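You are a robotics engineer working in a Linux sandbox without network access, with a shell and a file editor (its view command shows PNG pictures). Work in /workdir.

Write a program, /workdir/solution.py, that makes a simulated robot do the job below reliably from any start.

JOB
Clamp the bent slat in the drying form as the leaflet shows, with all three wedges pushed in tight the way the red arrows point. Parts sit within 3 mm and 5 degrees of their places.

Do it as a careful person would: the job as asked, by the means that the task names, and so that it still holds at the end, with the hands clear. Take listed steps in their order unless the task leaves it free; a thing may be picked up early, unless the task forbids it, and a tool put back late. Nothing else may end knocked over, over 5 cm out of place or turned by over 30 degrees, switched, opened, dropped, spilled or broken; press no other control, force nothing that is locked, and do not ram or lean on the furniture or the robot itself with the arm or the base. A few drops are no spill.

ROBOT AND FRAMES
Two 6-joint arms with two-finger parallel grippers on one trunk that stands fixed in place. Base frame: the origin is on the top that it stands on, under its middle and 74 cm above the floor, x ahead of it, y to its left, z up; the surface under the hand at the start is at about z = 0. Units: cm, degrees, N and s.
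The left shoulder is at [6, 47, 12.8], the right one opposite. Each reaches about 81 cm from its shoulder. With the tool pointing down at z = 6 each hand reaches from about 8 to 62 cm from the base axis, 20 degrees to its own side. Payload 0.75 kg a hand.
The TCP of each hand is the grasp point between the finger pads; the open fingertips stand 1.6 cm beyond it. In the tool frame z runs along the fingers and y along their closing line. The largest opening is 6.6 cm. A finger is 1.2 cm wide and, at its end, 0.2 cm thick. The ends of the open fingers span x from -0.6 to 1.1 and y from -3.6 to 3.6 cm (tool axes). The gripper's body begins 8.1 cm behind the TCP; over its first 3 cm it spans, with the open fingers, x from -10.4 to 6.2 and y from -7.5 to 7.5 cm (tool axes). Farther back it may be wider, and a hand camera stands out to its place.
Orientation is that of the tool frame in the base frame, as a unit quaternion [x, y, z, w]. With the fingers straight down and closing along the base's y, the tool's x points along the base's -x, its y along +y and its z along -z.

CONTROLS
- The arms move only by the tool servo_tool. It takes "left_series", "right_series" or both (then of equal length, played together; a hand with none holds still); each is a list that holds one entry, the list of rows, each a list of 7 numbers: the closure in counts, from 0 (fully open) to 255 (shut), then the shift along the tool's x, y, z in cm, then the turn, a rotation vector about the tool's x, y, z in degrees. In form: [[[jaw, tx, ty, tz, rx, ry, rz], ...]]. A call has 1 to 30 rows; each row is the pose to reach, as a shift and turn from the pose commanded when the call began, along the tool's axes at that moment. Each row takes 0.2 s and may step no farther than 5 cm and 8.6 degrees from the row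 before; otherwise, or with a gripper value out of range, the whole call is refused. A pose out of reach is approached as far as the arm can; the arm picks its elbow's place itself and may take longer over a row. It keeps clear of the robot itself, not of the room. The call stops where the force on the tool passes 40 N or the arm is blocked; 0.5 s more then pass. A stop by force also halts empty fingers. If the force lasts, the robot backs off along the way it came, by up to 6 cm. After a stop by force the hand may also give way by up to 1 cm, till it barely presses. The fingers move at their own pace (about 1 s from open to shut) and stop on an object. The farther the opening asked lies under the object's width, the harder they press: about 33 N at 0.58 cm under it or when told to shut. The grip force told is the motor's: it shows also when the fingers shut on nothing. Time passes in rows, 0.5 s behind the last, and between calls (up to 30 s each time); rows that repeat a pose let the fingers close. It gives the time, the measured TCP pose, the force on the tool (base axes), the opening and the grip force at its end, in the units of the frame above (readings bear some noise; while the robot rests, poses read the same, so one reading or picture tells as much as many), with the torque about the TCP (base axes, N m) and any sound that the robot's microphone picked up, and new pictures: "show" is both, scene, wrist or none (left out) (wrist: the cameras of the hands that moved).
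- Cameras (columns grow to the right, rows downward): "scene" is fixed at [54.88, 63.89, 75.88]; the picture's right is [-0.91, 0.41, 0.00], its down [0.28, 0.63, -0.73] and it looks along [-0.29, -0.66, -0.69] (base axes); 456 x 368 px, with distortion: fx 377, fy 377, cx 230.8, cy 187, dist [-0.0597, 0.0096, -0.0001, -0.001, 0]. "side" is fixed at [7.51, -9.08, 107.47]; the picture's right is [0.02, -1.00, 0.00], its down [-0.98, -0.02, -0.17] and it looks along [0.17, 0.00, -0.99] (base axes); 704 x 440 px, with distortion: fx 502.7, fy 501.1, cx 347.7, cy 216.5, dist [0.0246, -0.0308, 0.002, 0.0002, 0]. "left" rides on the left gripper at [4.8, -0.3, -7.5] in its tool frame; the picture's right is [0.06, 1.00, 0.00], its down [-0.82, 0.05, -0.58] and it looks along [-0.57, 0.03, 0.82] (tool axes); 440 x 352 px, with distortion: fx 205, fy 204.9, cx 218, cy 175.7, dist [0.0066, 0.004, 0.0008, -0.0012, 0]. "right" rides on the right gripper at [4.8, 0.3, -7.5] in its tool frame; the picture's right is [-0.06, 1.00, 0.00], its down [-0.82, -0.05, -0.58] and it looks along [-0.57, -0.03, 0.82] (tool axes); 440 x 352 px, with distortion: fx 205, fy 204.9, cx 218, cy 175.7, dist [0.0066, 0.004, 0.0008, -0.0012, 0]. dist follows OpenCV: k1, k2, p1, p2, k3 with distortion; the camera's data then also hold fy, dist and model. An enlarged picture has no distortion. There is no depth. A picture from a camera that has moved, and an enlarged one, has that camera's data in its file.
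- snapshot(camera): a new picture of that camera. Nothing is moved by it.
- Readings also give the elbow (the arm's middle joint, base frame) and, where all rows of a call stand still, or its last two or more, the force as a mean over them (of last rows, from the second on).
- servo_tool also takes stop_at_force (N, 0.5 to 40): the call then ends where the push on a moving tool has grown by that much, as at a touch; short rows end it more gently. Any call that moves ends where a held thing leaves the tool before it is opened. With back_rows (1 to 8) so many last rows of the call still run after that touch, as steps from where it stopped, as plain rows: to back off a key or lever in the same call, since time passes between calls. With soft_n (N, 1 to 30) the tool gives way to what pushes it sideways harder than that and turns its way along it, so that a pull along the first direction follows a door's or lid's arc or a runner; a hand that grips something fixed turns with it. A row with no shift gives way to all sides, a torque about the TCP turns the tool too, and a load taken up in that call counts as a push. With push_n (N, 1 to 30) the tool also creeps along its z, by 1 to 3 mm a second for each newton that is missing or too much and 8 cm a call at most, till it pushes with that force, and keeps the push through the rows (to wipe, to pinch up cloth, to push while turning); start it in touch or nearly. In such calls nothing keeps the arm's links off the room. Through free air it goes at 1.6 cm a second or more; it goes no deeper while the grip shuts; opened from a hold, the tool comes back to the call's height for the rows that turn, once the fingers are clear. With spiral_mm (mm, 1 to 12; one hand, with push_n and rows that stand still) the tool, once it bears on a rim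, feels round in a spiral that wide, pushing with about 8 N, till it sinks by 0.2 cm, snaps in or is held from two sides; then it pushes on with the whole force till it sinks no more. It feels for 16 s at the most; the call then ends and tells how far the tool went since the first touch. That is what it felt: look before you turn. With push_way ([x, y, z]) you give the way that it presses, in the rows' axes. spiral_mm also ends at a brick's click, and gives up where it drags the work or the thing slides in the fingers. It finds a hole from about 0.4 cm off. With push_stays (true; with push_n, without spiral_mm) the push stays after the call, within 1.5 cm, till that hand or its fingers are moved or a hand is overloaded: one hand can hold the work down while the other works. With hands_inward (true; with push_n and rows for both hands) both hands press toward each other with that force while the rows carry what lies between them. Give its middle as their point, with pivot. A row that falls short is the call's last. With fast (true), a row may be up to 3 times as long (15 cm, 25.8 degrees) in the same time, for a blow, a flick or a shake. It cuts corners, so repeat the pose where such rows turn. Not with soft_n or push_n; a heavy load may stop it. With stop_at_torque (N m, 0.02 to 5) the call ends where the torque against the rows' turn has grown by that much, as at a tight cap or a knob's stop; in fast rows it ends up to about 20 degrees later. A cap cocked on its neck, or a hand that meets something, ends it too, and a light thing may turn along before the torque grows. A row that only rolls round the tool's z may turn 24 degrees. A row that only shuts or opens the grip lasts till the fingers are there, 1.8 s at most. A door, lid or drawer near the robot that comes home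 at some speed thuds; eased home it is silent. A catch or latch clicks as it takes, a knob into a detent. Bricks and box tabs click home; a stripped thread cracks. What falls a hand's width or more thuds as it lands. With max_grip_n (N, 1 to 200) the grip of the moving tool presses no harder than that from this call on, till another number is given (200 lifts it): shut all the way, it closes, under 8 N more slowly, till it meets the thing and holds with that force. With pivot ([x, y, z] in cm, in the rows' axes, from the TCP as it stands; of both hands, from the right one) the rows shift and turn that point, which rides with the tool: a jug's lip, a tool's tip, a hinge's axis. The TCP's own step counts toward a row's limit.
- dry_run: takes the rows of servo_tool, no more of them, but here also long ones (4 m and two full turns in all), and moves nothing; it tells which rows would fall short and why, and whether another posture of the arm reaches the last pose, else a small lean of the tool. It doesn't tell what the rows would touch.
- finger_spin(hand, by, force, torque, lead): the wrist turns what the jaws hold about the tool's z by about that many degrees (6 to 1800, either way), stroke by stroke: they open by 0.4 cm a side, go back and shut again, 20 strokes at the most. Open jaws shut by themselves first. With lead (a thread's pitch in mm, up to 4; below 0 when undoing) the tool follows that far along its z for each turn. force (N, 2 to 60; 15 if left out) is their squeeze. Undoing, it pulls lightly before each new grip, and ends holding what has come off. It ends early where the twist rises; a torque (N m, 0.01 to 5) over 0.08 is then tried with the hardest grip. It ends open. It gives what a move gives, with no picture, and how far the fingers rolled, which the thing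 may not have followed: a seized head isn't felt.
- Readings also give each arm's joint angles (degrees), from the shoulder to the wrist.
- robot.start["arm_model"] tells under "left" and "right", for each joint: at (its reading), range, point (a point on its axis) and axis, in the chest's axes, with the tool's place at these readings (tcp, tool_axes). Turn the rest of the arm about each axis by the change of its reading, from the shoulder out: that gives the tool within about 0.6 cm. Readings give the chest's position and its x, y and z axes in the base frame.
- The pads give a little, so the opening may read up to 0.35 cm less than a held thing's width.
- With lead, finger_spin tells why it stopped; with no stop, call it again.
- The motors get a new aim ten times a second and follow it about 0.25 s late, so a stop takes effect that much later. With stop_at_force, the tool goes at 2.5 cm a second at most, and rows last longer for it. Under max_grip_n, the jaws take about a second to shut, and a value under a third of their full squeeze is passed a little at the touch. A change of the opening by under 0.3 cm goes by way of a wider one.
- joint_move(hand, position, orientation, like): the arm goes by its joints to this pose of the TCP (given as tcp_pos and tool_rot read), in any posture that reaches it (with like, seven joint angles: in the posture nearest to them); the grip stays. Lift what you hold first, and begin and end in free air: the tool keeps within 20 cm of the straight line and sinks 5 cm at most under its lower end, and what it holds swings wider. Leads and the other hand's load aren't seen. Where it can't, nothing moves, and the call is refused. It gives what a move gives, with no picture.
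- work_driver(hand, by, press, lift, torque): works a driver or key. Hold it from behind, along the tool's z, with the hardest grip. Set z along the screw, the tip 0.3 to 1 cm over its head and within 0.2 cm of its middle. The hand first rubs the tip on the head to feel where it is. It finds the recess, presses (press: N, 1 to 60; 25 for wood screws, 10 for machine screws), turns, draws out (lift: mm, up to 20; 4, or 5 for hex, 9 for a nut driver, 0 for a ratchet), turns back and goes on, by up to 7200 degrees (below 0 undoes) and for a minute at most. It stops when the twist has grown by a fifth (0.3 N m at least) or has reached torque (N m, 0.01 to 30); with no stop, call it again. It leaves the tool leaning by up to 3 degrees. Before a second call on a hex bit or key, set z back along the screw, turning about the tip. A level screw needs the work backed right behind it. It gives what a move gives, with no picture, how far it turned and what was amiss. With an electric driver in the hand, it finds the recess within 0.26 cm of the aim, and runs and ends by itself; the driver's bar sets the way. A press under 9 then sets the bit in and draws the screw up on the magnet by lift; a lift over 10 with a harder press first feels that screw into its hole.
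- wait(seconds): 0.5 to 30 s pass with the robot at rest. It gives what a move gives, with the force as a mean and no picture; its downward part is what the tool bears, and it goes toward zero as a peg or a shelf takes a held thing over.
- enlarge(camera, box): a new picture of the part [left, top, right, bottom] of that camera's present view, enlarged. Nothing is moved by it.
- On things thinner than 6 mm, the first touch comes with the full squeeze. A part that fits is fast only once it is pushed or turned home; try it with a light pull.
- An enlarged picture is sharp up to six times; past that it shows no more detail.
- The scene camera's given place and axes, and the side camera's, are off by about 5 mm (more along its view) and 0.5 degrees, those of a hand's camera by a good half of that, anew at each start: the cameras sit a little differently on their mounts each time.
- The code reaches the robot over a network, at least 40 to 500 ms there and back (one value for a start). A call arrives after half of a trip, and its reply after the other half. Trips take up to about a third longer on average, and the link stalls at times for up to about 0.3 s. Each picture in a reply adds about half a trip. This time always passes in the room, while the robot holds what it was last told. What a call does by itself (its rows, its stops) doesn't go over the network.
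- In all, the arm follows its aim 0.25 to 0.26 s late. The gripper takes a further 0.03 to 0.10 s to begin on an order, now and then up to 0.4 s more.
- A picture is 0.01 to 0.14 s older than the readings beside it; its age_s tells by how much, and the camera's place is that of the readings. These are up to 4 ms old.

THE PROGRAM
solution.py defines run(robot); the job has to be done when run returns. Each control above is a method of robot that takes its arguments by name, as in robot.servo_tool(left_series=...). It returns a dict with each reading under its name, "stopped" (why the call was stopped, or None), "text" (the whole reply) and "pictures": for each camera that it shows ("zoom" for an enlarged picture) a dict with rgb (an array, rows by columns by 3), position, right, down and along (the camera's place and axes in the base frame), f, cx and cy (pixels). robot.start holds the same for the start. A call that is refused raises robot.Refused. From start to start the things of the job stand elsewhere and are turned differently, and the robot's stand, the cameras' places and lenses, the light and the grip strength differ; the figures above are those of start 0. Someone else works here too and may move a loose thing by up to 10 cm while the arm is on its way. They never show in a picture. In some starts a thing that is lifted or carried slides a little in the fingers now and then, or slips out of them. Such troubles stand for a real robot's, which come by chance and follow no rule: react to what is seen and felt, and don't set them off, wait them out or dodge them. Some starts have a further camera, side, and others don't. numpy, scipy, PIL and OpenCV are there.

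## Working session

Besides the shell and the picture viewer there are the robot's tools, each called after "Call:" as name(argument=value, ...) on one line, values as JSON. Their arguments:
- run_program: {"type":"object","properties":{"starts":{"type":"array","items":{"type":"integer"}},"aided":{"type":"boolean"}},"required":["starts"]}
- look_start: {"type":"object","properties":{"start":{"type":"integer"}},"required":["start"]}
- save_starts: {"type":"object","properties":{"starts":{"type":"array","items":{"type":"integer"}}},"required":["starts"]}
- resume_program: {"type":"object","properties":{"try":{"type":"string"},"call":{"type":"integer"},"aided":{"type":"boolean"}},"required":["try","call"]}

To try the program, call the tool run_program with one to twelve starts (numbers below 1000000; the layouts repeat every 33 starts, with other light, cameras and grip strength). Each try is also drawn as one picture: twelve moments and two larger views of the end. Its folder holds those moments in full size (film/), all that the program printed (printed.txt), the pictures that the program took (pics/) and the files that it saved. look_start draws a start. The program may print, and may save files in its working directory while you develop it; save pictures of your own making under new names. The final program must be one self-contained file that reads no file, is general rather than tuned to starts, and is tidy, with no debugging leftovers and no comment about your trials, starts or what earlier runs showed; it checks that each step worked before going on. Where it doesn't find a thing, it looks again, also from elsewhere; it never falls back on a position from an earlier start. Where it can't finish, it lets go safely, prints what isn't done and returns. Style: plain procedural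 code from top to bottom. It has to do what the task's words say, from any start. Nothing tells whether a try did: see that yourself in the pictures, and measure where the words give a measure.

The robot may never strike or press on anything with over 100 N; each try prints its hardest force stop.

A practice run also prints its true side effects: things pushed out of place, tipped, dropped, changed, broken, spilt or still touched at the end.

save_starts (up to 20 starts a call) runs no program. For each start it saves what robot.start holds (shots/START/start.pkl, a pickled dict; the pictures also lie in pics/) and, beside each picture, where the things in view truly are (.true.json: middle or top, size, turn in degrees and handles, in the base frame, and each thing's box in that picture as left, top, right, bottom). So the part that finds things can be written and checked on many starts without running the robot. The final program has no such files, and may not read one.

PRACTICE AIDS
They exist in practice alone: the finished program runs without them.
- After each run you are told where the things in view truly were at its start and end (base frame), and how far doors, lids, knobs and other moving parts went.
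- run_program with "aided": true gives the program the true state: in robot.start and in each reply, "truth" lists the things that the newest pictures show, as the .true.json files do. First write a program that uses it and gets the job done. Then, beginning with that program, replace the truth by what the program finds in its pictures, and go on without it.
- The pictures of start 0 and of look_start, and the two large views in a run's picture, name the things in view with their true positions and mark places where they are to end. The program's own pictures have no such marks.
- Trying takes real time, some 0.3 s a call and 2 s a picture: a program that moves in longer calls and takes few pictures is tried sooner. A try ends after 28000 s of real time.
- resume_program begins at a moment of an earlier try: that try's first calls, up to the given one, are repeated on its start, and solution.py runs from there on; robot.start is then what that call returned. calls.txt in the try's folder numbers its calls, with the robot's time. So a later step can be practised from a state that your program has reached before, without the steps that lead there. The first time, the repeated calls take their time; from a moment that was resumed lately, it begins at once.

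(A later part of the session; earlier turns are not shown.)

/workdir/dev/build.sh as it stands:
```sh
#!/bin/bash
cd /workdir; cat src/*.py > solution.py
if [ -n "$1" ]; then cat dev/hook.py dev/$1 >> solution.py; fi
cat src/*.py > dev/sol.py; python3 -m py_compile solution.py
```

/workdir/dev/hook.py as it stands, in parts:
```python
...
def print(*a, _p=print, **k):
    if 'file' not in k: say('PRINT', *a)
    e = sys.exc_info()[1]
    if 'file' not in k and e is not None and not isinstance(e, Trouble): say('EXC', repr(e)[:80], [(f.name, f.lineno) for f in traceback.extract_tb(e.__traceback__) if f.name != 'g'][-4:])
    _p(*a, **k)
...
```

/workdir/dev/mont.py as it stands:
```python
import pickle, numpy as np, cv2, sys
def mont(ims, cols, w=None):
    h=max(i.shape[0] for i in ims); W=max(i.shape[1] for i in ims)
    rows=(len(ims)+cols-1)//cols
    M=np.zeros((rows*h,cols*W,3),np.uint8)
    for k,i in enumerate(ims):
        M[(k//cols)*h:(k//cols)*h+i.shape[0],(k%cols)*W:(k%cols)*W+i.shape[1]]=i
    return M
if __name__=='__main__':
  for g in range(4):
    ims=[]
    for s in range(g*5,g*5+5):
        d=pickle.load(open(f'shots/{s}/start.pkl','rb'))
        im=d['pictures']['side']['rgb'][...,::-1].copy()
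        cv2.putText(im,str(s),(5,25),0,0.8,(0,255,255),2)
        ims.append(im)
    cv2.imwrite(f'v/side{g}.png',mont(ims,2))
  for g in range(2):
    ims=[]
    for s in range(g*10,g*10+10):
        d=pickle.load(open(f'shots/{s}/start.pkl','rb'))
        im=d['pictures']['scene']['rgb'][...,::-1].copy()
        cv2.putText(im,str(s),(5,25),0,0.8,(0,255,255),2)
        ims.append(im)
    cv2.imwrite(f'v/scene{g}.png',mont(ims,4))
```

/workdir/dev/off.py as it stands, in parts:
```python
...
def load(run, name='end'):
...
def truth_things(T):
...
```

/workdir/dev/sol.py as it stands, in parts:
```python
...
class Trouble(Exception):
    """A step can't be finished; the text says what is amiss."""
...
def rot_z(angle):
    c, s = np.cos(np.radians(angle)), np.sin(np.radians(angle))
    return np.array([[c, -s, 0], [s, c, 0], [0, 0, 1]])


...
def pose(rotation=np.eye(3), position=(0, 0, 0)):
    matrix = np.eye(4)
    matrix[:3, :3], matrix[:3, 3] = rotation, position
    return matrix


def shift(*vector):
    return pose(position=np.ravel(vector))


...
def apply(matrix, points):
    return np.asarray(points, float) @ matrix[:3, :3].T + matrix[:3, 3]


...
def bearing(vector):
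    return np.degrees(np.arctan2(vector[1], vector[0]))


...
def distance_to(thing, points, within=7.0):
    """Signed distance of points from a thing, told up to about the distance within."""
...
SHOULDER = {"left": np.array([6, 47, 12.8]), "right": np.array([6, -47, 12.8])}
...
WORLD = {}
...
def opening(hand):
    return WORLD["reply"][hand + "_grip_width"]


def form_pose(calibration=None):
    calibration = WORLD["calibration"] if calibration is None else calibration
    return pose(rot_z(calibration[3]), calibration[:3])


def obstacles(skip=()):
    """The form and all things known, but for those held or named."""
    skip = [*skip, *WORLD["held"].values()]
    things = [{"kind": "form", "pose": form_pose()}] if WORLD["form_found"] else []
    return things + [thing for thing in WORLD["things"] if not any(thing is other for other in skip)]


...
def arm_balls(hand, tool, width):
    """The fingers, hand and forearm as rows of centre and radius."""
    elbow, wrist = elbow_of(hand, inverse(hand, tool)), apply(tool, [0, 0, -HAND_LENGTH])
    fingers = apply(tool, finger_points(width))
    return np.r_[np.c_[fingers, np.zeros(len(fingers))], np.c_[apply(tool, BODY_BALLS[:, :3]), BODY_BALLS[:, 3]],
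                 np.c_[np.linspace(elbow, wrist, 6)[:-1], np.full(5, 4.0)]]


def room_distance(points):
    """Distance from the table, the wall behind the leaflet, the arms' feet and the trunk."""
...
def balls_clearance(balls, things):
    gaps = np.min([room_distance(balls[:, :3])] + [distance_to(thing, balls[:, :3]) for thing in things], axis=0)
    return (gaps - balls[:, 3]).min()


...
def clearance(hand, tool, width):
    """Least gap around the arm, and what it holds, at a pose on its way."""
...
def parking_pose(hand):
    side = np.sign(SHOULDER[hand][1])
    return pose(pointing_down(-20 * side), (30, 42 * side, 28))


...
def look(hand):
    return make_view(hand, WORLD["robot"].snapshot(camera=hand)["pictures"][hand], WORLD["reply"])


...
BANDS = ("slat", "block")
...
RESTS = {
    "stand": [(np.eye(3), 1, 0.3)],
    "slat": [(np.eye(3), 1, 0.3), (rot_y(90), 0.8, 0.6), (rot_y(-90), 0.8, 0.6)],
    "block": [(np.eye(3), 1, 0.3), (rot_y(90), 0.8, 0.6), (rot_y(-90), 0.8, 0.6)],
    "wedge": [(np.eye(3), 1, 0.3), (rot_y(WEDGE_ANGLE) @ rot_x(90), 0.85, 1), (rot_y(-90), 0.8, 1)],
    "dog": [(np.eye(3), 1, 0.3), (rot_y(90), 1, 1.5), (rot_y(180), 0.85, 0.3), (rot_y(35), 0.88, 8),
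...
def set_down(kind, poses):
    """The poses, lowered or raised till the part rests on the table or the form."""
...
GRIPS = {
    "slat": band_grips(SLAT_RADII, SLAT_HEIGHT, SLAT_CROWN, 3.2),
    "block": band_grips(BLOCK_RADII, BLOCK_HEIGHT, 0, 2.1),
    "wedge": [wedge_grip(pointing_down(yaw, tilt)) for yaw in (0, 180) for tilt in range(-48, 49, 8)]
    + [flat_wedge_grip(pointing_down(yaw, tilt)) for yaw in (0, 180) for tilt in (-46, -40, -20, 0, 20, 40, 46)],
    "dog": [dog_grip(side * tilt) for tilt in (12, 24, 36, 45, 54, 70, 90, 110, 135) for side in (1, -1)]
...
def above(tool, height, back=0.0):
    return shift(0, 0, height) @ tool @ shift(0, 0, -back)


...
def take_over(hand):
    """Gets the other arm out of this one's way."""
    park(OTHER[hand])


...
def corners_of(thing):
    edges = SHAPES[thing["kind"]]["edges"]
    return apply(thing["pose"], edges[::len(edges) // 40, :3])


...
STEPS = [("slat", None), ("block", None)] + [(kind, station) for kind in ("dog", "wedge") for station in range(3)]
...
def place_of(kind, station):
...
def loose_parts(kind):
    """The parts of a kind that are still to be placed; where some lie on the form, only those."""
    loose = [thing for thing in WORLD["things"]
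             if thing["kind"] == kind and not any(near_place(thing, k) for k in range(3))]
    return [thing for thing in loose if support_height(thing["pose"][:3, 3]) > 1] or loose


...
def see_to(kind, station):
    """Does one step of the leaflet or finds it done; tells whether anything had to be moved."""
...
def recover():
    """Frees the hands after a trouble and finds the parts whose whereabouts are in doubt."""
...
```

```bash
cd /workdir; cat src/10_geometry.py | sed -n 1,200p; sed -n '/^def look(/,$p' src/30_views.py
```

```text
"""Clamps the bent slat in the drying form, in the leaflet's order: slat, curved block, three dogs, three wedges.

The hand cameras find the form, which also serves to calibrate both arms, and then the loose parts. Each part is
measured before it is gripped, again in the hand, and once more in its place. Poses are 4 x 4 matrices in the true
base frame; units are cm, degrees and N.
"""
import itertools

import cv2
import numpy as np
from numpy.linalg import inv, norm
from scipy.ndimage import gaussian_filter1d
from scipy.spatial.transform import Rotation


class Trouble(Exception):
    """A step can't be finished; the text says what is amiss."""


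# ---------------------------------------------------------------- poses

def rot_x(angle):
    c, s = np.cos(np.radians(angle)), np.sin(np.radians(angle))
    return np.array([[1, 0, 0], [0, c, -s], [0, s, c]])


def rot_y(angle):
    c, s = np.cos(np.radians(angle)), np.sin(np.radians(angle))
    return np.array([[c, 0, s], [0, 1, 0], [-s, 0, c]])


def rot_z(angle):
    c, s = np.cos(np.radians(angle)), np.sin(np.radians(angle))
    return np.array([[c, -s, 0], [s, c, 0], [0, 0, 1]])


def rot_vec(vector):
    return cv2.Rodrigues(np.radians(np.array(vector, float)))[0]


def pose(rotation=np.eye(3), position=(0, 0, 0)):
    matrix = np.eye(4)
    matrix[:3, :3], matrix[:3, 3] = rotation, position
    return matrix


def shift(*vector):
    return pose(position=np.ravel(vector))


def twist(six):
    return pose(rot_vec(six[3:6]), six[:3])


def untwist(matrix):
    return np.r_[matrix[:3, 3], Rotation.from_matrix(matrix[:3, :3]).as_rotvec(degrees=True)]


def apply(matrix, points):
    return np.asarray(points, float) @ matrix[:3, :3].T + matrix[:3, 3]


def unit(vectors):
    return vectors / (norm(vectors, axis=-1, keepdims=True) + 1e-12)


def bearing(vector):
    return np.degrees(np.arctan2(vector[1], vector[0]))


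def wrap(angle):
    return (angle + 180) % 360 - 180


def pointing_down(yaw, tilt=0.0):
    """Tool axes with the camera looking towards yaw; a positive tilt makes it look more steeply down."""
    return rot_z(yaw) @ rot_y(180 + tilt)


# ---------------------------------------------------------------- shapes
# A solid is an upright prism: (outline counter-clockwise, bottom, top).
# A row of edges is: point, direction, and the normals of the two faces that meet there.
# A row of skin is: point, normal, area.

BOARD_TOP = 2.75
ARC_CENTRE = 30.6
ARC_HALF_ANGLE = 27.05
SLAT_RADII, SLAT_HEIGHT, SLAT_CROWN = (30.0, 31.2), 4.9, 1.22
BLOCK_RADII, BLOCK_HEIGHT = (31.2, 33.2), 3.0
STATIONS = (17.9, 0.0, -17.9)
HOLES = np.array([[-3.81, 11.41], [-5.66, 0.25], [-3.98, -10.93]])
DOG_RADIUS, DOG_LENGTH, PIN_LENGTH = 1.2, 7.6, 2.0
DOG_PROFILE = [(0, 0), (0.57, 0), (0.79, 0.28), (0.79, PIN_LENGTH), (DOG_RADIUS, PIN_LENGTH), (DOG_RADIUS, 7.2),
               (0.88, DOG_LENGTH), (0, DOG_LENGTH)]
WEDGE_OUTLINE, WEDGE_HEIGHT = np.array([[-3.2, -1.2], [3.2, -0.56], [3.2, 0.56], [-3.2, 1.2]]), 4.2
WEDGE_ANGLE = np.degrees(np.arctan(0.1))
SHEET_HALF_WIDTH, SHEET_LENGTH, SHEET_LEAN, LEAFLET_DEPTH = 21.0, 29.7, 27.0, 19.3


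def rectangle(x0, x1, y0, y1):
    return np.array([[x0, y0], [x1, y0], [x1, y1], [x0, y1]], float)


def circle(centre, radius, corners=12):
    angles = np.linspace(0, 2 * np.pi, corners, endpoint=False)
    return np.array(centre) + radius * np.c_[np.cos(angles), np.sin(angles)]


def arc(centre_x, radius, half_angle, pieces=18):
    angles = np.radians(np.linspace(-half_angle, half_angle, pieces + 1))
    return np.c_[centre_x - radius * np.cos(angles), -radius * np.sin(angles)]


def station_frame(angle, radius, height=0.0):
    """A frame on the form's arc, with x along the red arrows and y away from the former."""
    return shift(ARC_CENTRE, 0, height) @ pose(rot_z(90 - angle)) @ shift(0, radius, 0)


def prism_edges(outline, bottom, top, spacing=0.5):
    """Edges of a prism; with no bottom, those of a mark drawn at the height top."""
    sides = np.roll(outline, -1, 0) - outline
    along = np.c_[unit(sides), np.zeros(len(sides))]
    out = along @ rot_z(90)
    rows = []
    for k, side in enumerate(sides):
        count = max(1, round(norm(side) / spacing))
        for point in outline[k] + np.outer((np.arange(count) + 0.5) / count, side):
            rows.append([*point, top, *along[k], 0, 0, 1, *(out[k] if bottom is not None else (0, 0, -1))])
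            if bottom is not None:
                rows.append([*point, bottom, *along[k], 0, 0, -1, *out[k]])
        if bottom is not None and along[k] @ along[k - 1] < 0.9:
            for z in np.arange(bottom + spacing / 2, top, spacing):
                rows.append([*outline[k], z, 0, 0, 1, *out[k - 1], *out[k]])
    return np.array(rows)


def face_skin(corners, spacing):
    """Skin of a four-sided face whose corners run counter-clockwise as seen from outside."""
    a, b, c, d = np.array(corners, float)
    wide, high = max(1, round(norm(b - a + c - d) / 2 / spacing)), max(1, round(norm(d - a) / spacing))
    area = np.cross(c - a, d - b) / 2
    return [[*((a + (b - a) * u) * (1 - v) + (d + (c - d) * u) * v), *unit(area), norm(area) / wide / high]
            for u in (np.arange(wide) + 0.5) / wide for v in (np.arange(high) + 0.5) / high]


def prism_shape(outline, height, spacing, edge_spacing):
    """A loose part that is a prism; its outline pairs off from both ends into four-sided pieces."""
    low = np.c_[outline, np.full(len(outline), -height / 2)]
    high = low * [1, 1, -1]
    skin = []
    for k in range(len(outline)):
        skin += face_skin([low[k - 1], low[k], high[k], high[k - 1]], spacing)
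    for k in range(len(outline) // 2 - 1):
        skin += face_skin(high[[k, k + 1, -k - 2, -k - 1]], spacing)
        skin += face_skin(low[[-k - 1, -k - 2, k + 1, k]], spacing)
    return {"solids": [(outline, -height / 2, height / 2)], "skin": np.array(skin),
            "edges": prism_edges(outline, -height / 2, height / 2, edge_spacing)}


def band_outline(radii, share):
    inner, outer = (arc(np.mean(radii), radius, share * ARC_HALF_ANGLE, round(18 * share)) for radius in radii)
    return np.r_[outer, inner[::-1]]


def band_shape(radii, height, crown):
    """The slat or the block, whose top falls by crown to its ends; x runs from its middle to the arc's centre.

    The ends count several times over, as they alone tell where it is along its own curve.
    """
    shape = prism_shape(band_outline(radii, 1), height, 1.3, 0.5)
    edges = shape["edges"] = np.repeat(shape["edges"], np.where(abs(shape["edges"][:, 3]) > 0.8, 4, 1), axis=0)
    fall = crown / (np.mean(radii) * np.sin(np.radians(ARC_HALF_ANGLE))) ** 2
    edges[:, 5] -= (edges[:, 2] / height + 0.5) * 2 * fall * edges[:, 1] * edges[:, 4]
    for rows in (edges, shape["skin"]):
        rows[:, 2] -= (rows[:, 2] / height + 0.5) * fall * rows[:, 1] ** 2
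    shape["solids"] = [(band_outline(radii, share), -height / 2, height / 2 - crown * share ** 2)
                       for share in ((1, 0.7, 0.35) if crown else (1,))]
    return shape


def dog_shape():
    """The dog, with its origin in its middle and z towards its head."""
    profile = np.array([[r, 0, z - DOG_LENGTH / 2] for r, z in DOG_PROFILE])
    normals = unit(np.diff(profile, axis=0)) @ rot_y(-90)
    edges, skin = [], []
    for k, (a, b) in enumerate(zip(profile, profile[1:])):
        for angle in range(0, 360, 15):
            here, before, after = rot_z(angle), rot_z(angle - 7.5), rot_z(angle + 7.5)
            if k:
                edges.append(np.r_[here @ a, here[:, 1], here @ normals[k - 1], here @ normals[k]])
            for part in np.arange(0.15, abs(b[2] - a[2]), 0.3) / norm(b - a):
                edges.append(np.r_[here @ (a + (b - a) * part), here @ unit(b - a),
                                   before @ normals[k], after @ normals[k]])
        for angle in range(0, 360, 36):
            here, after = rot_z(angle), rot_z(angle + 36)
            skin += face_skin([here @ a, after @ a, after @ b, here @ b], 0.9)
    shoulder = PIN_LENGTH - DOG_LENGTH / 2
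    return {"edges": np.array(edges), "skin": np.array(skin),
            "solids": [(circle((0, 0), DOG_RADIUS - 0.02), shoulder, DOG_LENGTH / 2 - 0.5),
                       (circle((0, 0), 0.78), shoulder, DOG_LENGTH / 2),
def look(hand):
    return make_view(hand, WORLD["robot"].snapshot(camera=hand)["pictures"][hand], WORLD["reply"])


def look_closely(view, points):
    """An enlarged view around points of the base frame, or None where they are out of the picture."""
    size = np.array(view["mask"].shape[::-1])
    pixels = np.clip(project(view, apply(inv(camera_pose(view)), points)), 0, size - 1)
    half = size / 2 * np.clip((np.ptp(pixels, axis=0) / size).max() * 1.5, 0.2, 1)
    if np.ptp(pixels, axis=0).min() < 2 or half[0] > 0.42 * size[0]:
        return None
    middle = np.clip((pixels.min(0) + pixels.max(0)) / 2, half, size - half)
    box = [int(value) for value in np.r_[middle - half, middle + half]]
    picture = WORLD["robot"].enlarge(camera=view["hand"], box=box)["pictures"]["zoom"]
    return {**make_view(view["hand"], picture, WORLD["reply"]), "drift": view["drift"]}


# ---------------------------------------------------------------- fitting a shape's edges

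def visible_edges(view, placed, edges, kind, others):
    """Those edges of a shape at a pose in the camera's frame that the view should show."""
    eye = inv(placed)[:3, 3]
    towards = unit(eye - edges[:, :3])
    first, second = (towards * edges[:, 6:9]).sum(1), (towards * edges[:, 9:]).sum(1)
    sharp = (edges[:, 6:9] * edges[:, 9:]).sum(1) < 0.7
    edges = edges[np.where(sharp, np.maximum(first, second) > 0.1, first * second < 0)]
    points = apply(placed, edges[:, :3])
    pixels = project(view, points)
    keep = (points[:, 2] > 2) & ((pixels > 4) & (pixels < np.array(view["mask"].shape[::-1]) - 5)).all(1)
    if kind and keep.any():
        keep &= sample(view["mask"], pixels) == 0
        scene = [{"kind": other["kind"], "pose": inv(camera_pose(view)) @ other["pose"]} for other in others]
        for thing in [{"kind": kind, "pose": placed}] + scene:
            keep &= first_hit(thing, np.zeros(3), points) > 1 - 0.3 / norm(points, axis=1)
    return edges[keep]


def match_edges(view, placed, edges, reach):
    """Seeks across each edge, up to reach pixels, for the nearest strong step in the picture."""
    points = apply(placed, edges[:, :3])
    pixels = project(view, points)
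    along = unit(project(view, apply(placed, edges[:, :3] + 0.05 * edges[:, 3:6])) - pixels)
    across = along[:, ::-1] * [1, -1]
    offsets = np.arange(-reach - 2.5, reach + 2.6, 0.5)
    line = pixels[:, None] + across[:, None] * offsets[:, None]
    profile = sum(sample(view["features"], line + along[:, None] * k, cv2.BORDER_REPLICATE) for k in (-1.5, 0, 1.5)) / 3
    step = norm(gaussian_filter1d(profile, 1.6, axis=1, order=1) * [2, 4, 4], axis=2)[:, 4:-4]
    offsets = offsets[4:-4]
    peak = (step[:, 1:-1] >= step[:, :-2]) & (step[:, 1:-1] > step[:, 2:])
    merit = peak * np.minimum(step[:, 1:-1], 0.12) * np.exp(-(offsets[1:-1] / reach) ** 2)
    rows, best = np.arange(len(edges)), merit.argmax(1)
    before, at, after = step[rows, best], step[rows, best + 1], step[rows, best + 2]
    found = offsets[best + 1] + 0.25 * np.clip((before - after) / np.minimum(before - 2 * at + after, -1e-9), -1, 1)
    return {"points": edges[:, :3], "across": across, "at": (pixels * across).sum(1) + found,
            "trust": np.clip(at * peak[rows, best] / 0.06, 0, 1),
            "noise": np.hypot(0.45, 0.035 * view["focal"][0] / points[:, 2])}


def fit_edges(views, kind, edges, place, prior, covariance, reach, others=(), guess=None):
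    """Fits numbers to the edges in the views; place(numbers, view) is the shape's pose in that camera's frame.

    The search narrows from reach (cm). Gives the numbers, their covariance, the share of the visible edges that
    were found where the fit puts them, and the number of those.
    """
    numbers, information = np.array(prior if guess is None else guess, float), inv(covariance)
    for narrowing in (1, 0.7, 0.45, 0.3, 0.15, 0, 0):
        matches = []
        for view in views:
            placed = place(numbers, view)
            shown = visible_edges(view, placed, edges, kind, others)
            if len(shown):
                scale = view["focal"][0] / np.median(apply(placed, shown[:, :3])[:, 2])
                pixels = 2.0 + scale * max(0.08, reach * narrowing)
                matches.append((view, match_edges(view, placed, shown, round(pixels)), pixels))
        if not matches:
            return np.array(prior, float), covariance, 0.0, 0

        def misses(trial):
            return np.concatenate([(project(view, apply(place(trial, view), match["points"])) * match["across"]).sum(1)
                                   - match["at"] for view, match, _ in matches])

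        trust, noise = (np.concatenate([match[key] for _, match, _ in matches]) for key in ("trust", "noise"))
        soft = np.concatenate([np.full(len(match["at"]), 0.25 * pixels) for _, match, pixels in matches])
        miss = misses(numbers)
        slope = np.array([misses(numbers + nudge) - miss for nudge in 1e-3 * np.eye(len(numbers))]).T * 1e3
        change = np.zeros(len(numbers))
        for _ in range(6):
            weight = trust / (1 + ((miss + slope @ change) / soft) ** 2) / noise ** 2 / 4
            total = slope.T @ (slope * weight[:, None]) + information
            change = -np.linalg.solve(total, slope.T @ (weight * miss) + information @ (numbers - prior))
        numbers = numbers + change
    good = (abs(miss + slope @ change) < 1.8 * noise) & (trust > 0.3)
    return numbers, inv(total), good.mean(), int(good.sum())


# ---------------------------------------------------------------- calibration on the fingers and the form

def recalibrate(view, kind, edges, place, slack, reach, others=(), guess=None):
    """Fits the calibration, and six numbers for what it doesn't explain in this one view."""
    count = len(WORLD["calibration"])
    covariance = np.diag(np.r_[np.zeros(count), slack] ** 2)
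    covariance[:count, :count] = WORLD["covariance"]
    prior = np.r_[WORLD["calibration"], np.zeros(6)]
    guess = prior if guess is None else np.r_[guess, np.zeros(6)]
    numbers, covariance, share, found = fit_edges(
        [view], kind, edges, lambda trial, _: twist(trial[count:]) @ place(trial[:count]),
        prior, covariance, reach, others, guess)
    return numbers[:count], covariance[:count, :count], share, found


def calibrate_on_fingers(view):
    """The fingertips show how the camera truly sits on its hand."""
    edges = []
    for side in (1, -1):
        near, far = (np.array([x, side * (view["opening"] / 2 - 0.01), 1.526]) for x in (0.86, -0.115))
        for start, way in ((near, far - near), (far, 3 * np.array([-0.357, side * 0.098, -1])),
                           (near + [0, side * 0.15, 0], 2.5 * np.array([0.204, side * 0.425, -1]))):
            edges += [[*(start + way * share), *unit(way), 0, 0, -1, 0, 0, 1] for share in np.linspace(0.1, 0.9, 11)]
    numbers, covariance, share, _ = recalibrate(view, None, np.array(edges), lambda trial: tool_in_camera(view, trial),
                                                [0.05, 0.05, 0.06, 0.01, 0.01, 0.01], 0.5)
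    if share > 0.7:
        WORLD["calibration"], WORLD["covariance"] = numbers, covariance
        view["mask"] = finger_mask(view)
    return share > 0.7


def form_guesses(view, around, spread, turn):
    """Poses of the form that put red specks at its arrows and dark ones at its holes, the likeliest first."""
    size = np.ones((int(view["focal"][0] / 10) | 1,) * 2, np.uint8)
    red = cv2.morphologyEx(view["features"][..., 1] - view["features"][..., 2], cv2.MORPH_TOPHAT, size) / 0.5
    dark = cv2.morphologyEx(view["features"][..., 0], cv2.MORPH_BLACKHAT, size) / 0.7
    red, dark = (cv2.GaussianBlur(cv2.dilate(np.minimum(speck, 1) * (view["mask"] == 0), np.ones((5, 5))), (0, 0), 2)
                 for speck in (red, dark))
    arrows = [apply(station_frame(angle, 36.66, BOARD_TOP), [-3.1, 0, 0]) for angle in STATIONS]
    marks = np.r_[arrows, np.c_[HOLES, np.full(3, BOARD_TOP)]]
    steps = np.arange(-spread, spread + 0.1, 0.4)
    shifts = np.array([[x, y, 0] for x in steps for y in steps]) + around[:3]
    rated, to_camera = [], inv(camera_pose(view))
    for yaw in around[3] + np.arange(-turn, turn + 0.1, 2.0):
        pixels = project(view, apply(to_camera, shifts[:, None] + marks @ rot_z(yaw).T))
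        merit = sample(red, pixels[:, :3]).sum(1) + 0.6 * sample(dark, pixels[:, 3:]).sum(1)
        rated += [(merit[k], np.r_[shifts[k], yaw]) for k in np.argsort(-merit)[:40]]
    guesses = []
    for _, guess in sorted(rated, key=lambda entry: -entry[0]):
        if len(guesses) < 4 and all(norm((guess - other) * [1, 1, 1, 0.2]) > 2 for other in guesses):
            guesses.append(guess)
    return guesses


def calibrate_on_form(view, search=False):
    """Lets the form in a view improve the calibration; tells whether it was recognised."""
    guesses = [None]
    if search:
        around, spread, turn = (WORLD["calibration"][:4], 6, 10) if WORLD["form_found"] else ([30, -5, 0, 0], 24, 50)
        guesses = [np.r_[guess, WORLD["calibration"][4:]]
                   for guess in form_guesses(view, np.array(around), spread, turn)]

    def place(trial):
        return inv(camera_pose(view, trial)) @ form_pose(trial)

    edges, slack, reach = SHAPES["form"]["edges"], [0.04, 0.04, 0.04, 0.1, 0.1, 0.1], 1.5 if search else 0.35
    fits = [recalibrate(view, "form", edges, place, slack, reach, WORLD["things"], guess) for guess in guesses]
    numbers, covariance, share, found = max(fits, key=lambda fit: fit[2] * fit[3] ** 0.5)
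    recognised = share > 0.66 and found > (110 if search else 40)
    if recognised:
        WORLD.update(calibration=numbers, covariance=covariance, form_found=True)
    return recognised


def look_from(hand, tool):
    """A view from a pose, or None where the arm can't go there."""
    if joint_margin(hand, tool) < 0 or clearance(hand, tool, FULL_OPENING) < 2:
        return None
    try:
        travel(hand, tool)
    except Trouble as trouble:
        print("a look is taken from another place than meant:", trouble)
    return look(hand)


def calibrate(hand):
    """Finds the form with this hand's camera and looks at it from several sides; gives the views."""
    side = np.sign(SHOULDER[hand][1])
    views, fingers_seen, good = [], False, 0
    for x, y in ((24, 10), (18, 12), (30, 16), (24, 2), (14, 18)):
        view = look_from(hand, pose(pointing_down(0), (x, side * y - 4, 28)))
        if view:
            views.append(view)
            fingers_seen = fingers_seen or calibrate_on_fingers(view)
            if calibrate_on_form(view, search=True):
                break
    else:
        raise Trouble(f"the {hand} camera doesn't find the form")
    for x, y, z, yaw, tilt in ((-5, 6, 20, 75, 0), (-6, 3, 17, -35, 0), (-12, 8, 18, 20, -15), (-6, 14, 23, 90, -20),
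                               (-7, 10, 22, 0, -5), (-8, 13, 19, 45, -25)):
        view = good < 3 and look_from(hand, form_pose() @ pose(pointing_down(-side * yaw, tilt), (x, side * y, z)))
        if view:
            views.append(view)
            fingers_seen = fingers_seen or calibrate_on_fingers(view)
            good += calibrate_on_form(view) or calibrate_on_form(view, search=True)
    if good < 2:
        raise Trouble(f"the {hand} arm can't be calibrated on the form")
    return views
```

```bash
cd /workdir && python3 - <<'E'
import json,glob
for n in range(33):
    T={}
    for f in glob.glob(f'shots/{n}/pics/*.true.json'):
        j=json.load(open(f))
        for t in j['things']: T[(t['name'],tuple(t['centre']))]=t
    from collections import Counter
    c=Counter(k[0] for k in T)
    g=lambda nm:[ (k[1][:2]) for k in T if k[0]==nm]
    print(n,[c[x] for x in('bent slat','curved clamping block','bench dog','wedge')],g('dog stand'),g('leaflet'),g('peg stand'),g('wide splat'))
print(j.keys(), set(c))
E
```

```text
0 [1, 1, 3, 3] [(35.0, -25.0)] [(61.4, -4.6)] [] []
1 [1, 1, 3, 3] [(35.0, -35.0)] [(62.2, -12.7)] [] []
2 [1, 1, 3, 3] [(35.0, -35.0)] [(62.7, -11.5)] [] []
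3 [1, 1, 3, 3] [(35.0, -25.0)] [(56.3, -10.1)] [] []
4 [1, 1, 3, 3] [(35.0, -25.0)] [(62.7, -1.2)] [] []
5 [1, 1, 3, 3] [(35.0, -25.0)] [(60.7, 7.8)] [] []
6 [1, 1, 3, 3] [(35.0, -25.0)] [(62.7, -1.5)] [] []
7 [1, 1, 3, 3] [(35.0, -25.0)] [(62.7, -1.5)] [] []
8 [1, 1, 3, 3] [(35.0, -25.0)] [(62.7, -1.5)] [] []
9 [1, 1, 3, 3] [(35.0, -25.0)] [(62.1, -3.2)] [] []
10 [1, 1, 3, 3] [(35.0, -35.0)] [(60.8, -13.2)] [] []
11 [1, 1, 3, 3] [(25.0, -25.0)] [(48.3, -4.3)] [(37.0, 66.5)] [(21.2, 64.7)]
12 [1, 1, 3, 3] [(35.0, -25.0)] [(58.8, -4.2)] [] []
13 [1, 1, 3, 3] [(35.0, -25.0)] [] [(47.0, 66.5)] [(31.2, 64.7)]
14 [1, 1, 3, 3] [(30.0, -30.0)] [(54.8, -16.7)] [(42.0, 61.5)] [(26.2, 59.7)]
15 [1, 1, 3, 3] [(35.0, -35.0)] [] [(47.0, 56.5)] [(31.2, 54.7)]
16 [1, 1, 3, 3] [(35.4, -35.9)] [] [(47.0, 56.5)] [(31.2, 54.7)]
17 [1, 1, 3, 3] [(35.0, -25.0)] [(59.7, 3.8)] [] []
18 [1, 1, 3, 3] [(35.0, -25.0)] [(60.8, -2.5)] [] []
19 [1, 1, 3, 3] [(35.0, -25.0)] [(62.7, -1.5)] [] []
20 [1, 1, 3, 3] [(35.0, -25.0)] [(56.4, -3.7)] [] []
21 [1, 1, 3, 3] [(25.0, -25.0)] [(52.7, -1.5)] [] []
22 [1, 1, 3, 3] [(35.0, -25.0)] [] [(47.0, 66.5)] [(31.2, 64.7)]
23 [1, 1, 3, 3] [(35.0, -35.0)] [(61.2, -10.0)] [] []
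24 [1, 1, 3, 3] [(35.0, -25.0)] [(61.2, 2.7)] [] []
25 [1, 1, 3, 3] [(35.0, -25.0)] [(62.5, 8.5)] [] []
26 [1, 1, 3, 3] [(35.0, -30.0)] [(62.1, -14.2)] [(47.0, 61.5)] [(31.2, 59.7)]
27 [1, 1, 3, 3] [(18.4, -27.7)] [] [(37.0, 66.5)] [(21.2, 64.7)]
28 [1, 1, 3, 3] [(35.0, -25.0)] [(61.6, 2.3)] [] []
29 [1, 1, 3, 3] [(35.0, -25.0)] [(61.9, -0.7)] [] []
30 [1, 1, 3, 3] [(35.0, -25.0)] [(62.6, -10.9)] [] []
31 [1, 1, 3, 3] [(35.0, -25.0)] [] [(47.0, 66.5)] [(31.2, 64.7)]
32 [1, 1, 3, 3] [(35.0, -25.0)] [(62.4, -0.4)] [] []
dict_keys(['time_s', 'things']) {'leaflet', 'curved clamping block', 'bent slat', 'wedge', 'bench dog', 'dog stand'}
```

```bash
cd /workdir && cat > dev/kin.py <<'E'
# kinematic dry run of the whole planning chain; every part is moved by up to 10 cm when first approached
import sys,time,glob,os,traceback; sys.path.insert(0,'/workdir/dev')
os.environ['OMP_NUM_THREADS']=os.environ['OPENBLAS_NUM_THREADS']='1'
from off import *
cv2.setNumThreads(1)
d,vs=load('039_start5'); FIRST={v['hand']:v for v in vs[:2]}
POSE={}; R={'rng':None,'log':[],'move':True}
def layout(n):
    T={}
    for f in glob.glob(f'/workdir/shots/{n}/pics/*.true.json'):
        for t in json.load(open(f))['things']: T[(t['name'],tuple(t['centre']))]=t
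    T=list(T.values()); s=[t for t in T if t['name']=='dog stand'][0]['centre']
    fx,fy={16:(35,-11.5),27:(25,-1.5)}.get(n,(s[0],s[1]+23.5))
    if not any(t['name']=='leaflet' for t in T): T.append({'name':'leaflet','centre':[50.2,-3.6,0] if n==27 else [fx+26,fy,0],'yaw':-90})
    T=truth_things(T); c=np.zeros(28); c[:2]=fx,fy
    for t in T: t['loose']=0.3; t.pop('t')
    WORLD.update(d['W']); WORLD.update(calibration=c,shunned=[],held={},things=T,first_views=FIRST)
    WORLD['wall']=apply([t for t in T if t['kind']=='leaflet'][0]['pose'],[21.3,0,0])[0]
    WORLD['arms']={h:{'command':parking_pose(h),'jaw':6.6,'bias':np.zeros(6),'in_step':True} for h in SHOULDER}
    for h in SHOULDER: POSE[h]=parking_pose(h)
def send(hand,goals):
    POSE[hand]=WORLD['arms'][hand]['command']=goals[-1]; return {'stopped':None,hand+'_contact_force':[0,0,0]}
def drive(hand,path,free=True):
    if len(path)>9 and R.get('gaps') is not None:
        w=max(S.opening(hand),WORLD['arms'][hand]['jaw']); g=[S.clearance(hand,t,w) for t in [POSE[hand]]+path[::2]+path[-1:]]
        if min(g)<min(g[0],g[-1],0.8)-0.3: R['log'].append('TIGHT%.1f'%min(g))
    return send(hand,path)
S.send=send; S.drive=drive; S.get_in_step=lambda h:None; S.tool_pose=lambda h:POSE[h]
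S.opening=lambda h: WORLD['held'][h]['width'] if h in WORLD['held'] else WORLD['arms'][h]['jaw']
S.look=lambda h:{'tool':POSE[h],'hand':h}; S.with_close_up=lambda v,*t:[v]; S.align_on_form=lambda v,e=np.eye(4):np.eye(4)
S.lies_as_known=lambda v,t,*a: 'true' not in t
def search(views,kind,count,*a,**k):
    t=R['sought']; p=t.pop('true',t['pose']); return [{'pose':shift(*R['rng'].normal(size=2)*0.1,0)@p,'trust':1}]
S.search=search; _lf=S.look_for
def look_for(t,*a): R['sought']=t; return _lf(t,*a)
S.look_for=look_for
def mih(h): t=WORLD['held'][h]; t['pose']=POSE[h]@t['in_hand']; return S.look(h)
S.measure_in_hand=mih
def seat(w,st): w['pose']=form_pose()@place_of('wedge',st); return True
S.seat_wedge=seat
def moved(t):
    r=R['rng']
    for _ in range(200):
        P=shift(rot_z(r.uniform(0,360))[:,0]*r.uniform(4,10))@t['pose']
        if R.get('fall') and t['kind'] not in BANDS: P=set_down(t['kind'],pose(rot_z(r.uniform(0,360))@RESTS[t['kind']][1][0],P[:3,3])[None])[0]
        pts=corners_of({**t,'pose':P})
        if min(distance_to(o,pts+[0,0,.05]).min() for o in obstacles([t]))>0.4 and room_distance(pts+[0,0,1]).min()>0.4 and P[2,3]<4 and abs(pts[:,1]-form_pose()[1,3]).max()<55: return P
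    return t['pose']
_pu=S.pick_up
def pick_up(t,plan):
    if R['move'] and not t.get('was'):
        t['was']=True; t['true']=R['to'](t) if R.get('to') else moved(t); R['log'].append('moved%s y%.0f'%(t['true'][:2,3].round(1),bearing(t['true'][:3,0 if abs(t['true'][2,2])>.9 or t['kind']!='dog' else 2])))
    R['part']=t; R['log'].append('%s%d:%.0f'%(plan['hand'][0],plan['grip'],plan['cost']))
    if 'true' not in t:
        g=GRIPS[t['kind']][plan['grip']]; tool=plan['from']@g['pose']; b=arm_balls(plan['hand'],tool,plan['opening'])
        if balls_clearance(b[b[:,3]==0],obstacles([t]))<R['rng'].uniform(0,0.3) and abs(t['pose'][2,2])>0.9:
            S.take_over(plan['hand']); POSE[plan['hand']]=above(tool,1); WORLD['shunned'].append((plan['hand'],tool)); t['lost']=True; raise Trouble('finger blocked')
    return _pu(t,plan)
S.pick_up=pick_up; _ps=S.plan_shove
def plan_shove(t):
    R['part']=t; r=_ps(t); R['log'].append('shove%d@%.0f'%(r[2],bearing(r[1]))); return r
S.plan_shove=plan_shove
def step(kind,st):
    R['log']=[]; R['part']=None; t0=time.time(); ok=False
    for _ in range(5):
        try: S.recover(); S.see_to(kind,st); ok=True; break
        except Trouble as e: R['log'].append('T(%s|%s)'%(str(e)[:34],','.join(f.name for f in traceback.extract_tb(e.__traceback__)[2:-1][-3:])))
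    if not ok:
        t=R['part'] or loose_parts(kind)[0]; t.pop('true',0); t['lost']=False; t['pose']=form_pose()@place_of(kind,st); WORLD['held']={}
        for h in SHOULDER: POSE[h]=parking_pose(h)
    return ok,'%s%s %s %.0fs'%(kind,st,' '.join(R['log']),time.time()-t0)
if __name__=='__main__':
    mode=sys.argv[3] if len(sys.argv)>3 else 'move'; R['move']=mode!='still'; R['fall']=mode=='fall'; R['gaps']=1
    for seed in range(int(sys.argv[1]),int(sys.argv[2])):
        R['rng']=np.random.default_rng(seed); layout(seed%33)
        for kind,st in STEPS:
            ok,text=step(kind,st); print('ok  ' if ok else 'FAIL',seed,text,flush=True)
E
dev/build.sh; (timeout 560 python3 dev/kin.py 0 17 > v/k0.txt 2>&1 &  timeout 560 python3 dev/kin.py 17 33 > v/k1.txt 2>&1; wait); cat v/k0.txt v/k1.txt | wc -l; grep -h -E "FAIL|T\(|shove|TIGHT|Error" v/k0.txt v/k1.txt | cut -c1-420; tail -5 v/k0.txt
```

```text
134
FAIL 22 slatNone moved[45.3 -3.9] y-3 l13:5 T(there is no way to grip the slat a|fetch,shove_clear,plan_shove) T(there is no way to grip the slat a|fetch,shove_clear,plan_shove) T(there is no way to grip the slat a|fetch,shove_clear,plan_shove) T(there is no way to grip the slat a|fetch,shove_clear,plan_shove) T(there is no way to grip the slat a|fetch,shove_clear,plan_shove) 10s
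ok   7 wedge0 moved[ 41.1 -37.7] y-113 r3:4 r3:4 9s
ok   7 wedge1 moved[ 13.1 -31.5] y24 r6:2 moved[ 19.1 -37.8] y-27 r6:2 r7:6 8s
ok   7 wedge2 r16:13 2s
ok   8 slatNone moved[32.  20.4] y101 l15:6 l7:1 5s
ok   8 blockNone moved[36.2 38.6] y71 l14:1 l14:1 4s
```

```bash
cd /workdir && cat > dev/kin2.py <<'E'
from kin import *
def upto(k):
    for kind,st in STEPS[:k]:
        L=[t for t in loose_parts(kind) if t is not R.get('keep')]; L[0]['pose']=form_pose()@place_of(kind,st)
R['gaps']=1
which=sys.argv[1]
if which=='slat':
    for seed in range(8):
        R['rng']=np.random.default_rng(seed); layout(8); R['move']=False
        t=loose_parts('slat')[0]; t['pose']=shift(0,-0.1*seed+0.1,0)@t['pose']; print(*step('slat',None),flush=True)
if which=='trunk':
    for seed,(x,y) in enumerate([(-7,-5),(-8,-6),(-9.2,-0.8),(-6,-9),(-9,-10),(-3,-8.5),(6,-6),(8.5,-2),(-9,-15),(-7.5,-3)]):
        R['rng']=np.random.default_rng(seed); layout(11); R['move']=True
        R['keep']=t=min(loose_parts('wedge'),key=lambda t:t['pose'][0,3]); upto(7); R['to']=lambda t:pose(t['pose'][:3,:3],(x,y,2.1))
        print(*step('wedge',2),flush=True)
E
cd dev; (python3 kin2.py slat > ../v/k0.txt 2>&1 & python3 kin2.py trunk > ../v/k1.txt 2>&1; wait); cut -c1-330 ../v/k0.txt ../v/k1.txt
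```

```text
True slatNone l6:5 T(finger blocked|bring_band,fetch) l15:5 4s
True slatNone l15:6 T(finger blocked|bring_band,fetch) l6:5 T(finger blocked|bring_band,fetch) l2:11 T(finger blocked|bring_band,fetch) l19:11 l7:1 14s
False slatNone T(there is no way to grip the slat a|fetch,shove_clear,plan_shove) T(there is no way to grip the slat a|fetch,shove_clear,plan_shove) T(there is no way to grip the slat a|fetch,shove_clear,plan_shove) T(there is no way to grip the slat a|fetch,shove_clear,plan_shove) T(there is no way to grip the slat a|fetch,shov
False slatNone T(there is no way to grip the slat a|fetch,shove_clear,plan_shove) T(there is no way to grip the slat a|fetch,shove_clear,plan_shove) T(there is no way to grip the slat a|fetch,shove_clear,plan_shove) T(there is no way to grip the slat a|fetch,shove_clear,plan_shove) T(there is no way to grip the slat a|fetch,shov
False slatNone T(there is no way to grip the slat a|fetch,shove_clear,plan_shove) T(there is no way to grip the slat a|fetch,shove_clear,plan_shove) T(there is no way to grip the slat a|fetch,shove_clear,plan_shove) T(there is no way to grip the slat a|fetch,shove_clear,plan_shove) T(there is no way to grip the slat a|fetch,shov
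False slatNone T(there is no way to grip the slat a|fetch,shove_clear,plan_shove) T(there is no way to grip the slat a|fetch,shove_clear,plan_shove) T(there is no way to grip the slat a|fetch,shove_clear,plan_shove) T(there is no way to grip the slat a|fetch,shove_clear,plan_shove) T(there is no way to grip the slat a|fetch,shov
False slatNone T(there is no way to grip the slat a|fetch,shove_clear,plan_shove) T(there is no way to grip the slat a|fetch,shove_clear,plan_shove) T(there is no way to grip the slat a|fetch,shove_clear,plan_shove) T(there is no way to grip the slat a|fetch,shove_clear,plan_shove) T(there is no way to grip the slat a|fetch,shov
False slatNone T(there is no way to grip the slat a|fetch,shove_clear,plan_shove) T(there is no way to grip the slat a|fetch,shove_clear,plan_shove) T(there is no way to grip the slat a|fetch,shove_clear,plan_shove) T(there is no way to grip the slat a|fetch,shove_clear,plan_shove) T(there is no way to grip the slat a|fetch,shov
False wedge2 moved[-7. -5.] y-58 r8:3 r22:14 T(the right arm finds no clear way|bring_wedge,carry_over,travel) T(the right arm finds no clear way|look_for,look_at,travel) r22:9 T(the right arm finds no clear way|bring_wedge,carry_over,travel) T(the right arm finds no clear way|look_for,look_at,travel) r22:9 T(the right arm finds
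False wedge2 moved[-8. -6.] y-58 r8:3 r19:8 T(the right arm finds no clear way|bring_wedge,carry_over,travel) r19:4 T(the right arm finds no clear way|bring_wedge,carry_over,travel) r19:4 T(the right arm finds no clear way|bring_wedge,carry_over,travel) r19:4 T(the right arm finds no clear way|bring_wedge,carry_over,travel) r19:
False wedge2 moved[-9.2 -0.8] y-58 r8:3 l22:14 T(the left arm finds no clear way|put_down,carry_over,travel) l22:14 T(the left arm finds no clear way|put_down,carry_over,travel) l22:14 T(the left arm finds no clear way|put_down,carry_over,travel) l22:14 T(the left arm finds no clear way|put_down,carry_over,travel) l22:14 T(the l
True wedge2 moved[-6. -9.] y-58 r8:3 r9:11 r6:2 15s
False wedge2 moved[ -9. -10.] y-58 r8:3 r16:6 T(the right arm finds no clear way|bring_wedge,carry_over,travel) r16:6 T(the right arm finds no clear way|bring_wedge,carry_over,travel) r16:6 T(the right arm finds no clear way|bring_wedge,carry_over,travel) r16:6 T(the right arm finds no clear way|bring_wedge,carry_over,travel) r1
True wedge2 moved[-3.  -8.5] y-58 r8:3 r8:9 4s
True wedge2 moved[ 6. -6.] y-58 r8:3 r8:7 4s
True wedge2 moved[ 8.5 -2. ] y-58 r8:3 r14:12 r6:2 19s
True wedge2 moved[ -9. -15.] y-58 r8:3 r19:2 6s
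False wedge2 moved[-7.5 -3. ] y-58 r8:3 r21:13 T(the right arm finds no clear way|bring_wedge,carry_over,travel) r21:9 T(the right arm finds no clear way|bring_wedge,carry_over,travel) r21:9 T(the right arm finds no clear way|bring_wedge,carry_over,travel) r21:8 T(the right arm finds no clear way|bring_wedge,carry_over,travel) r
```

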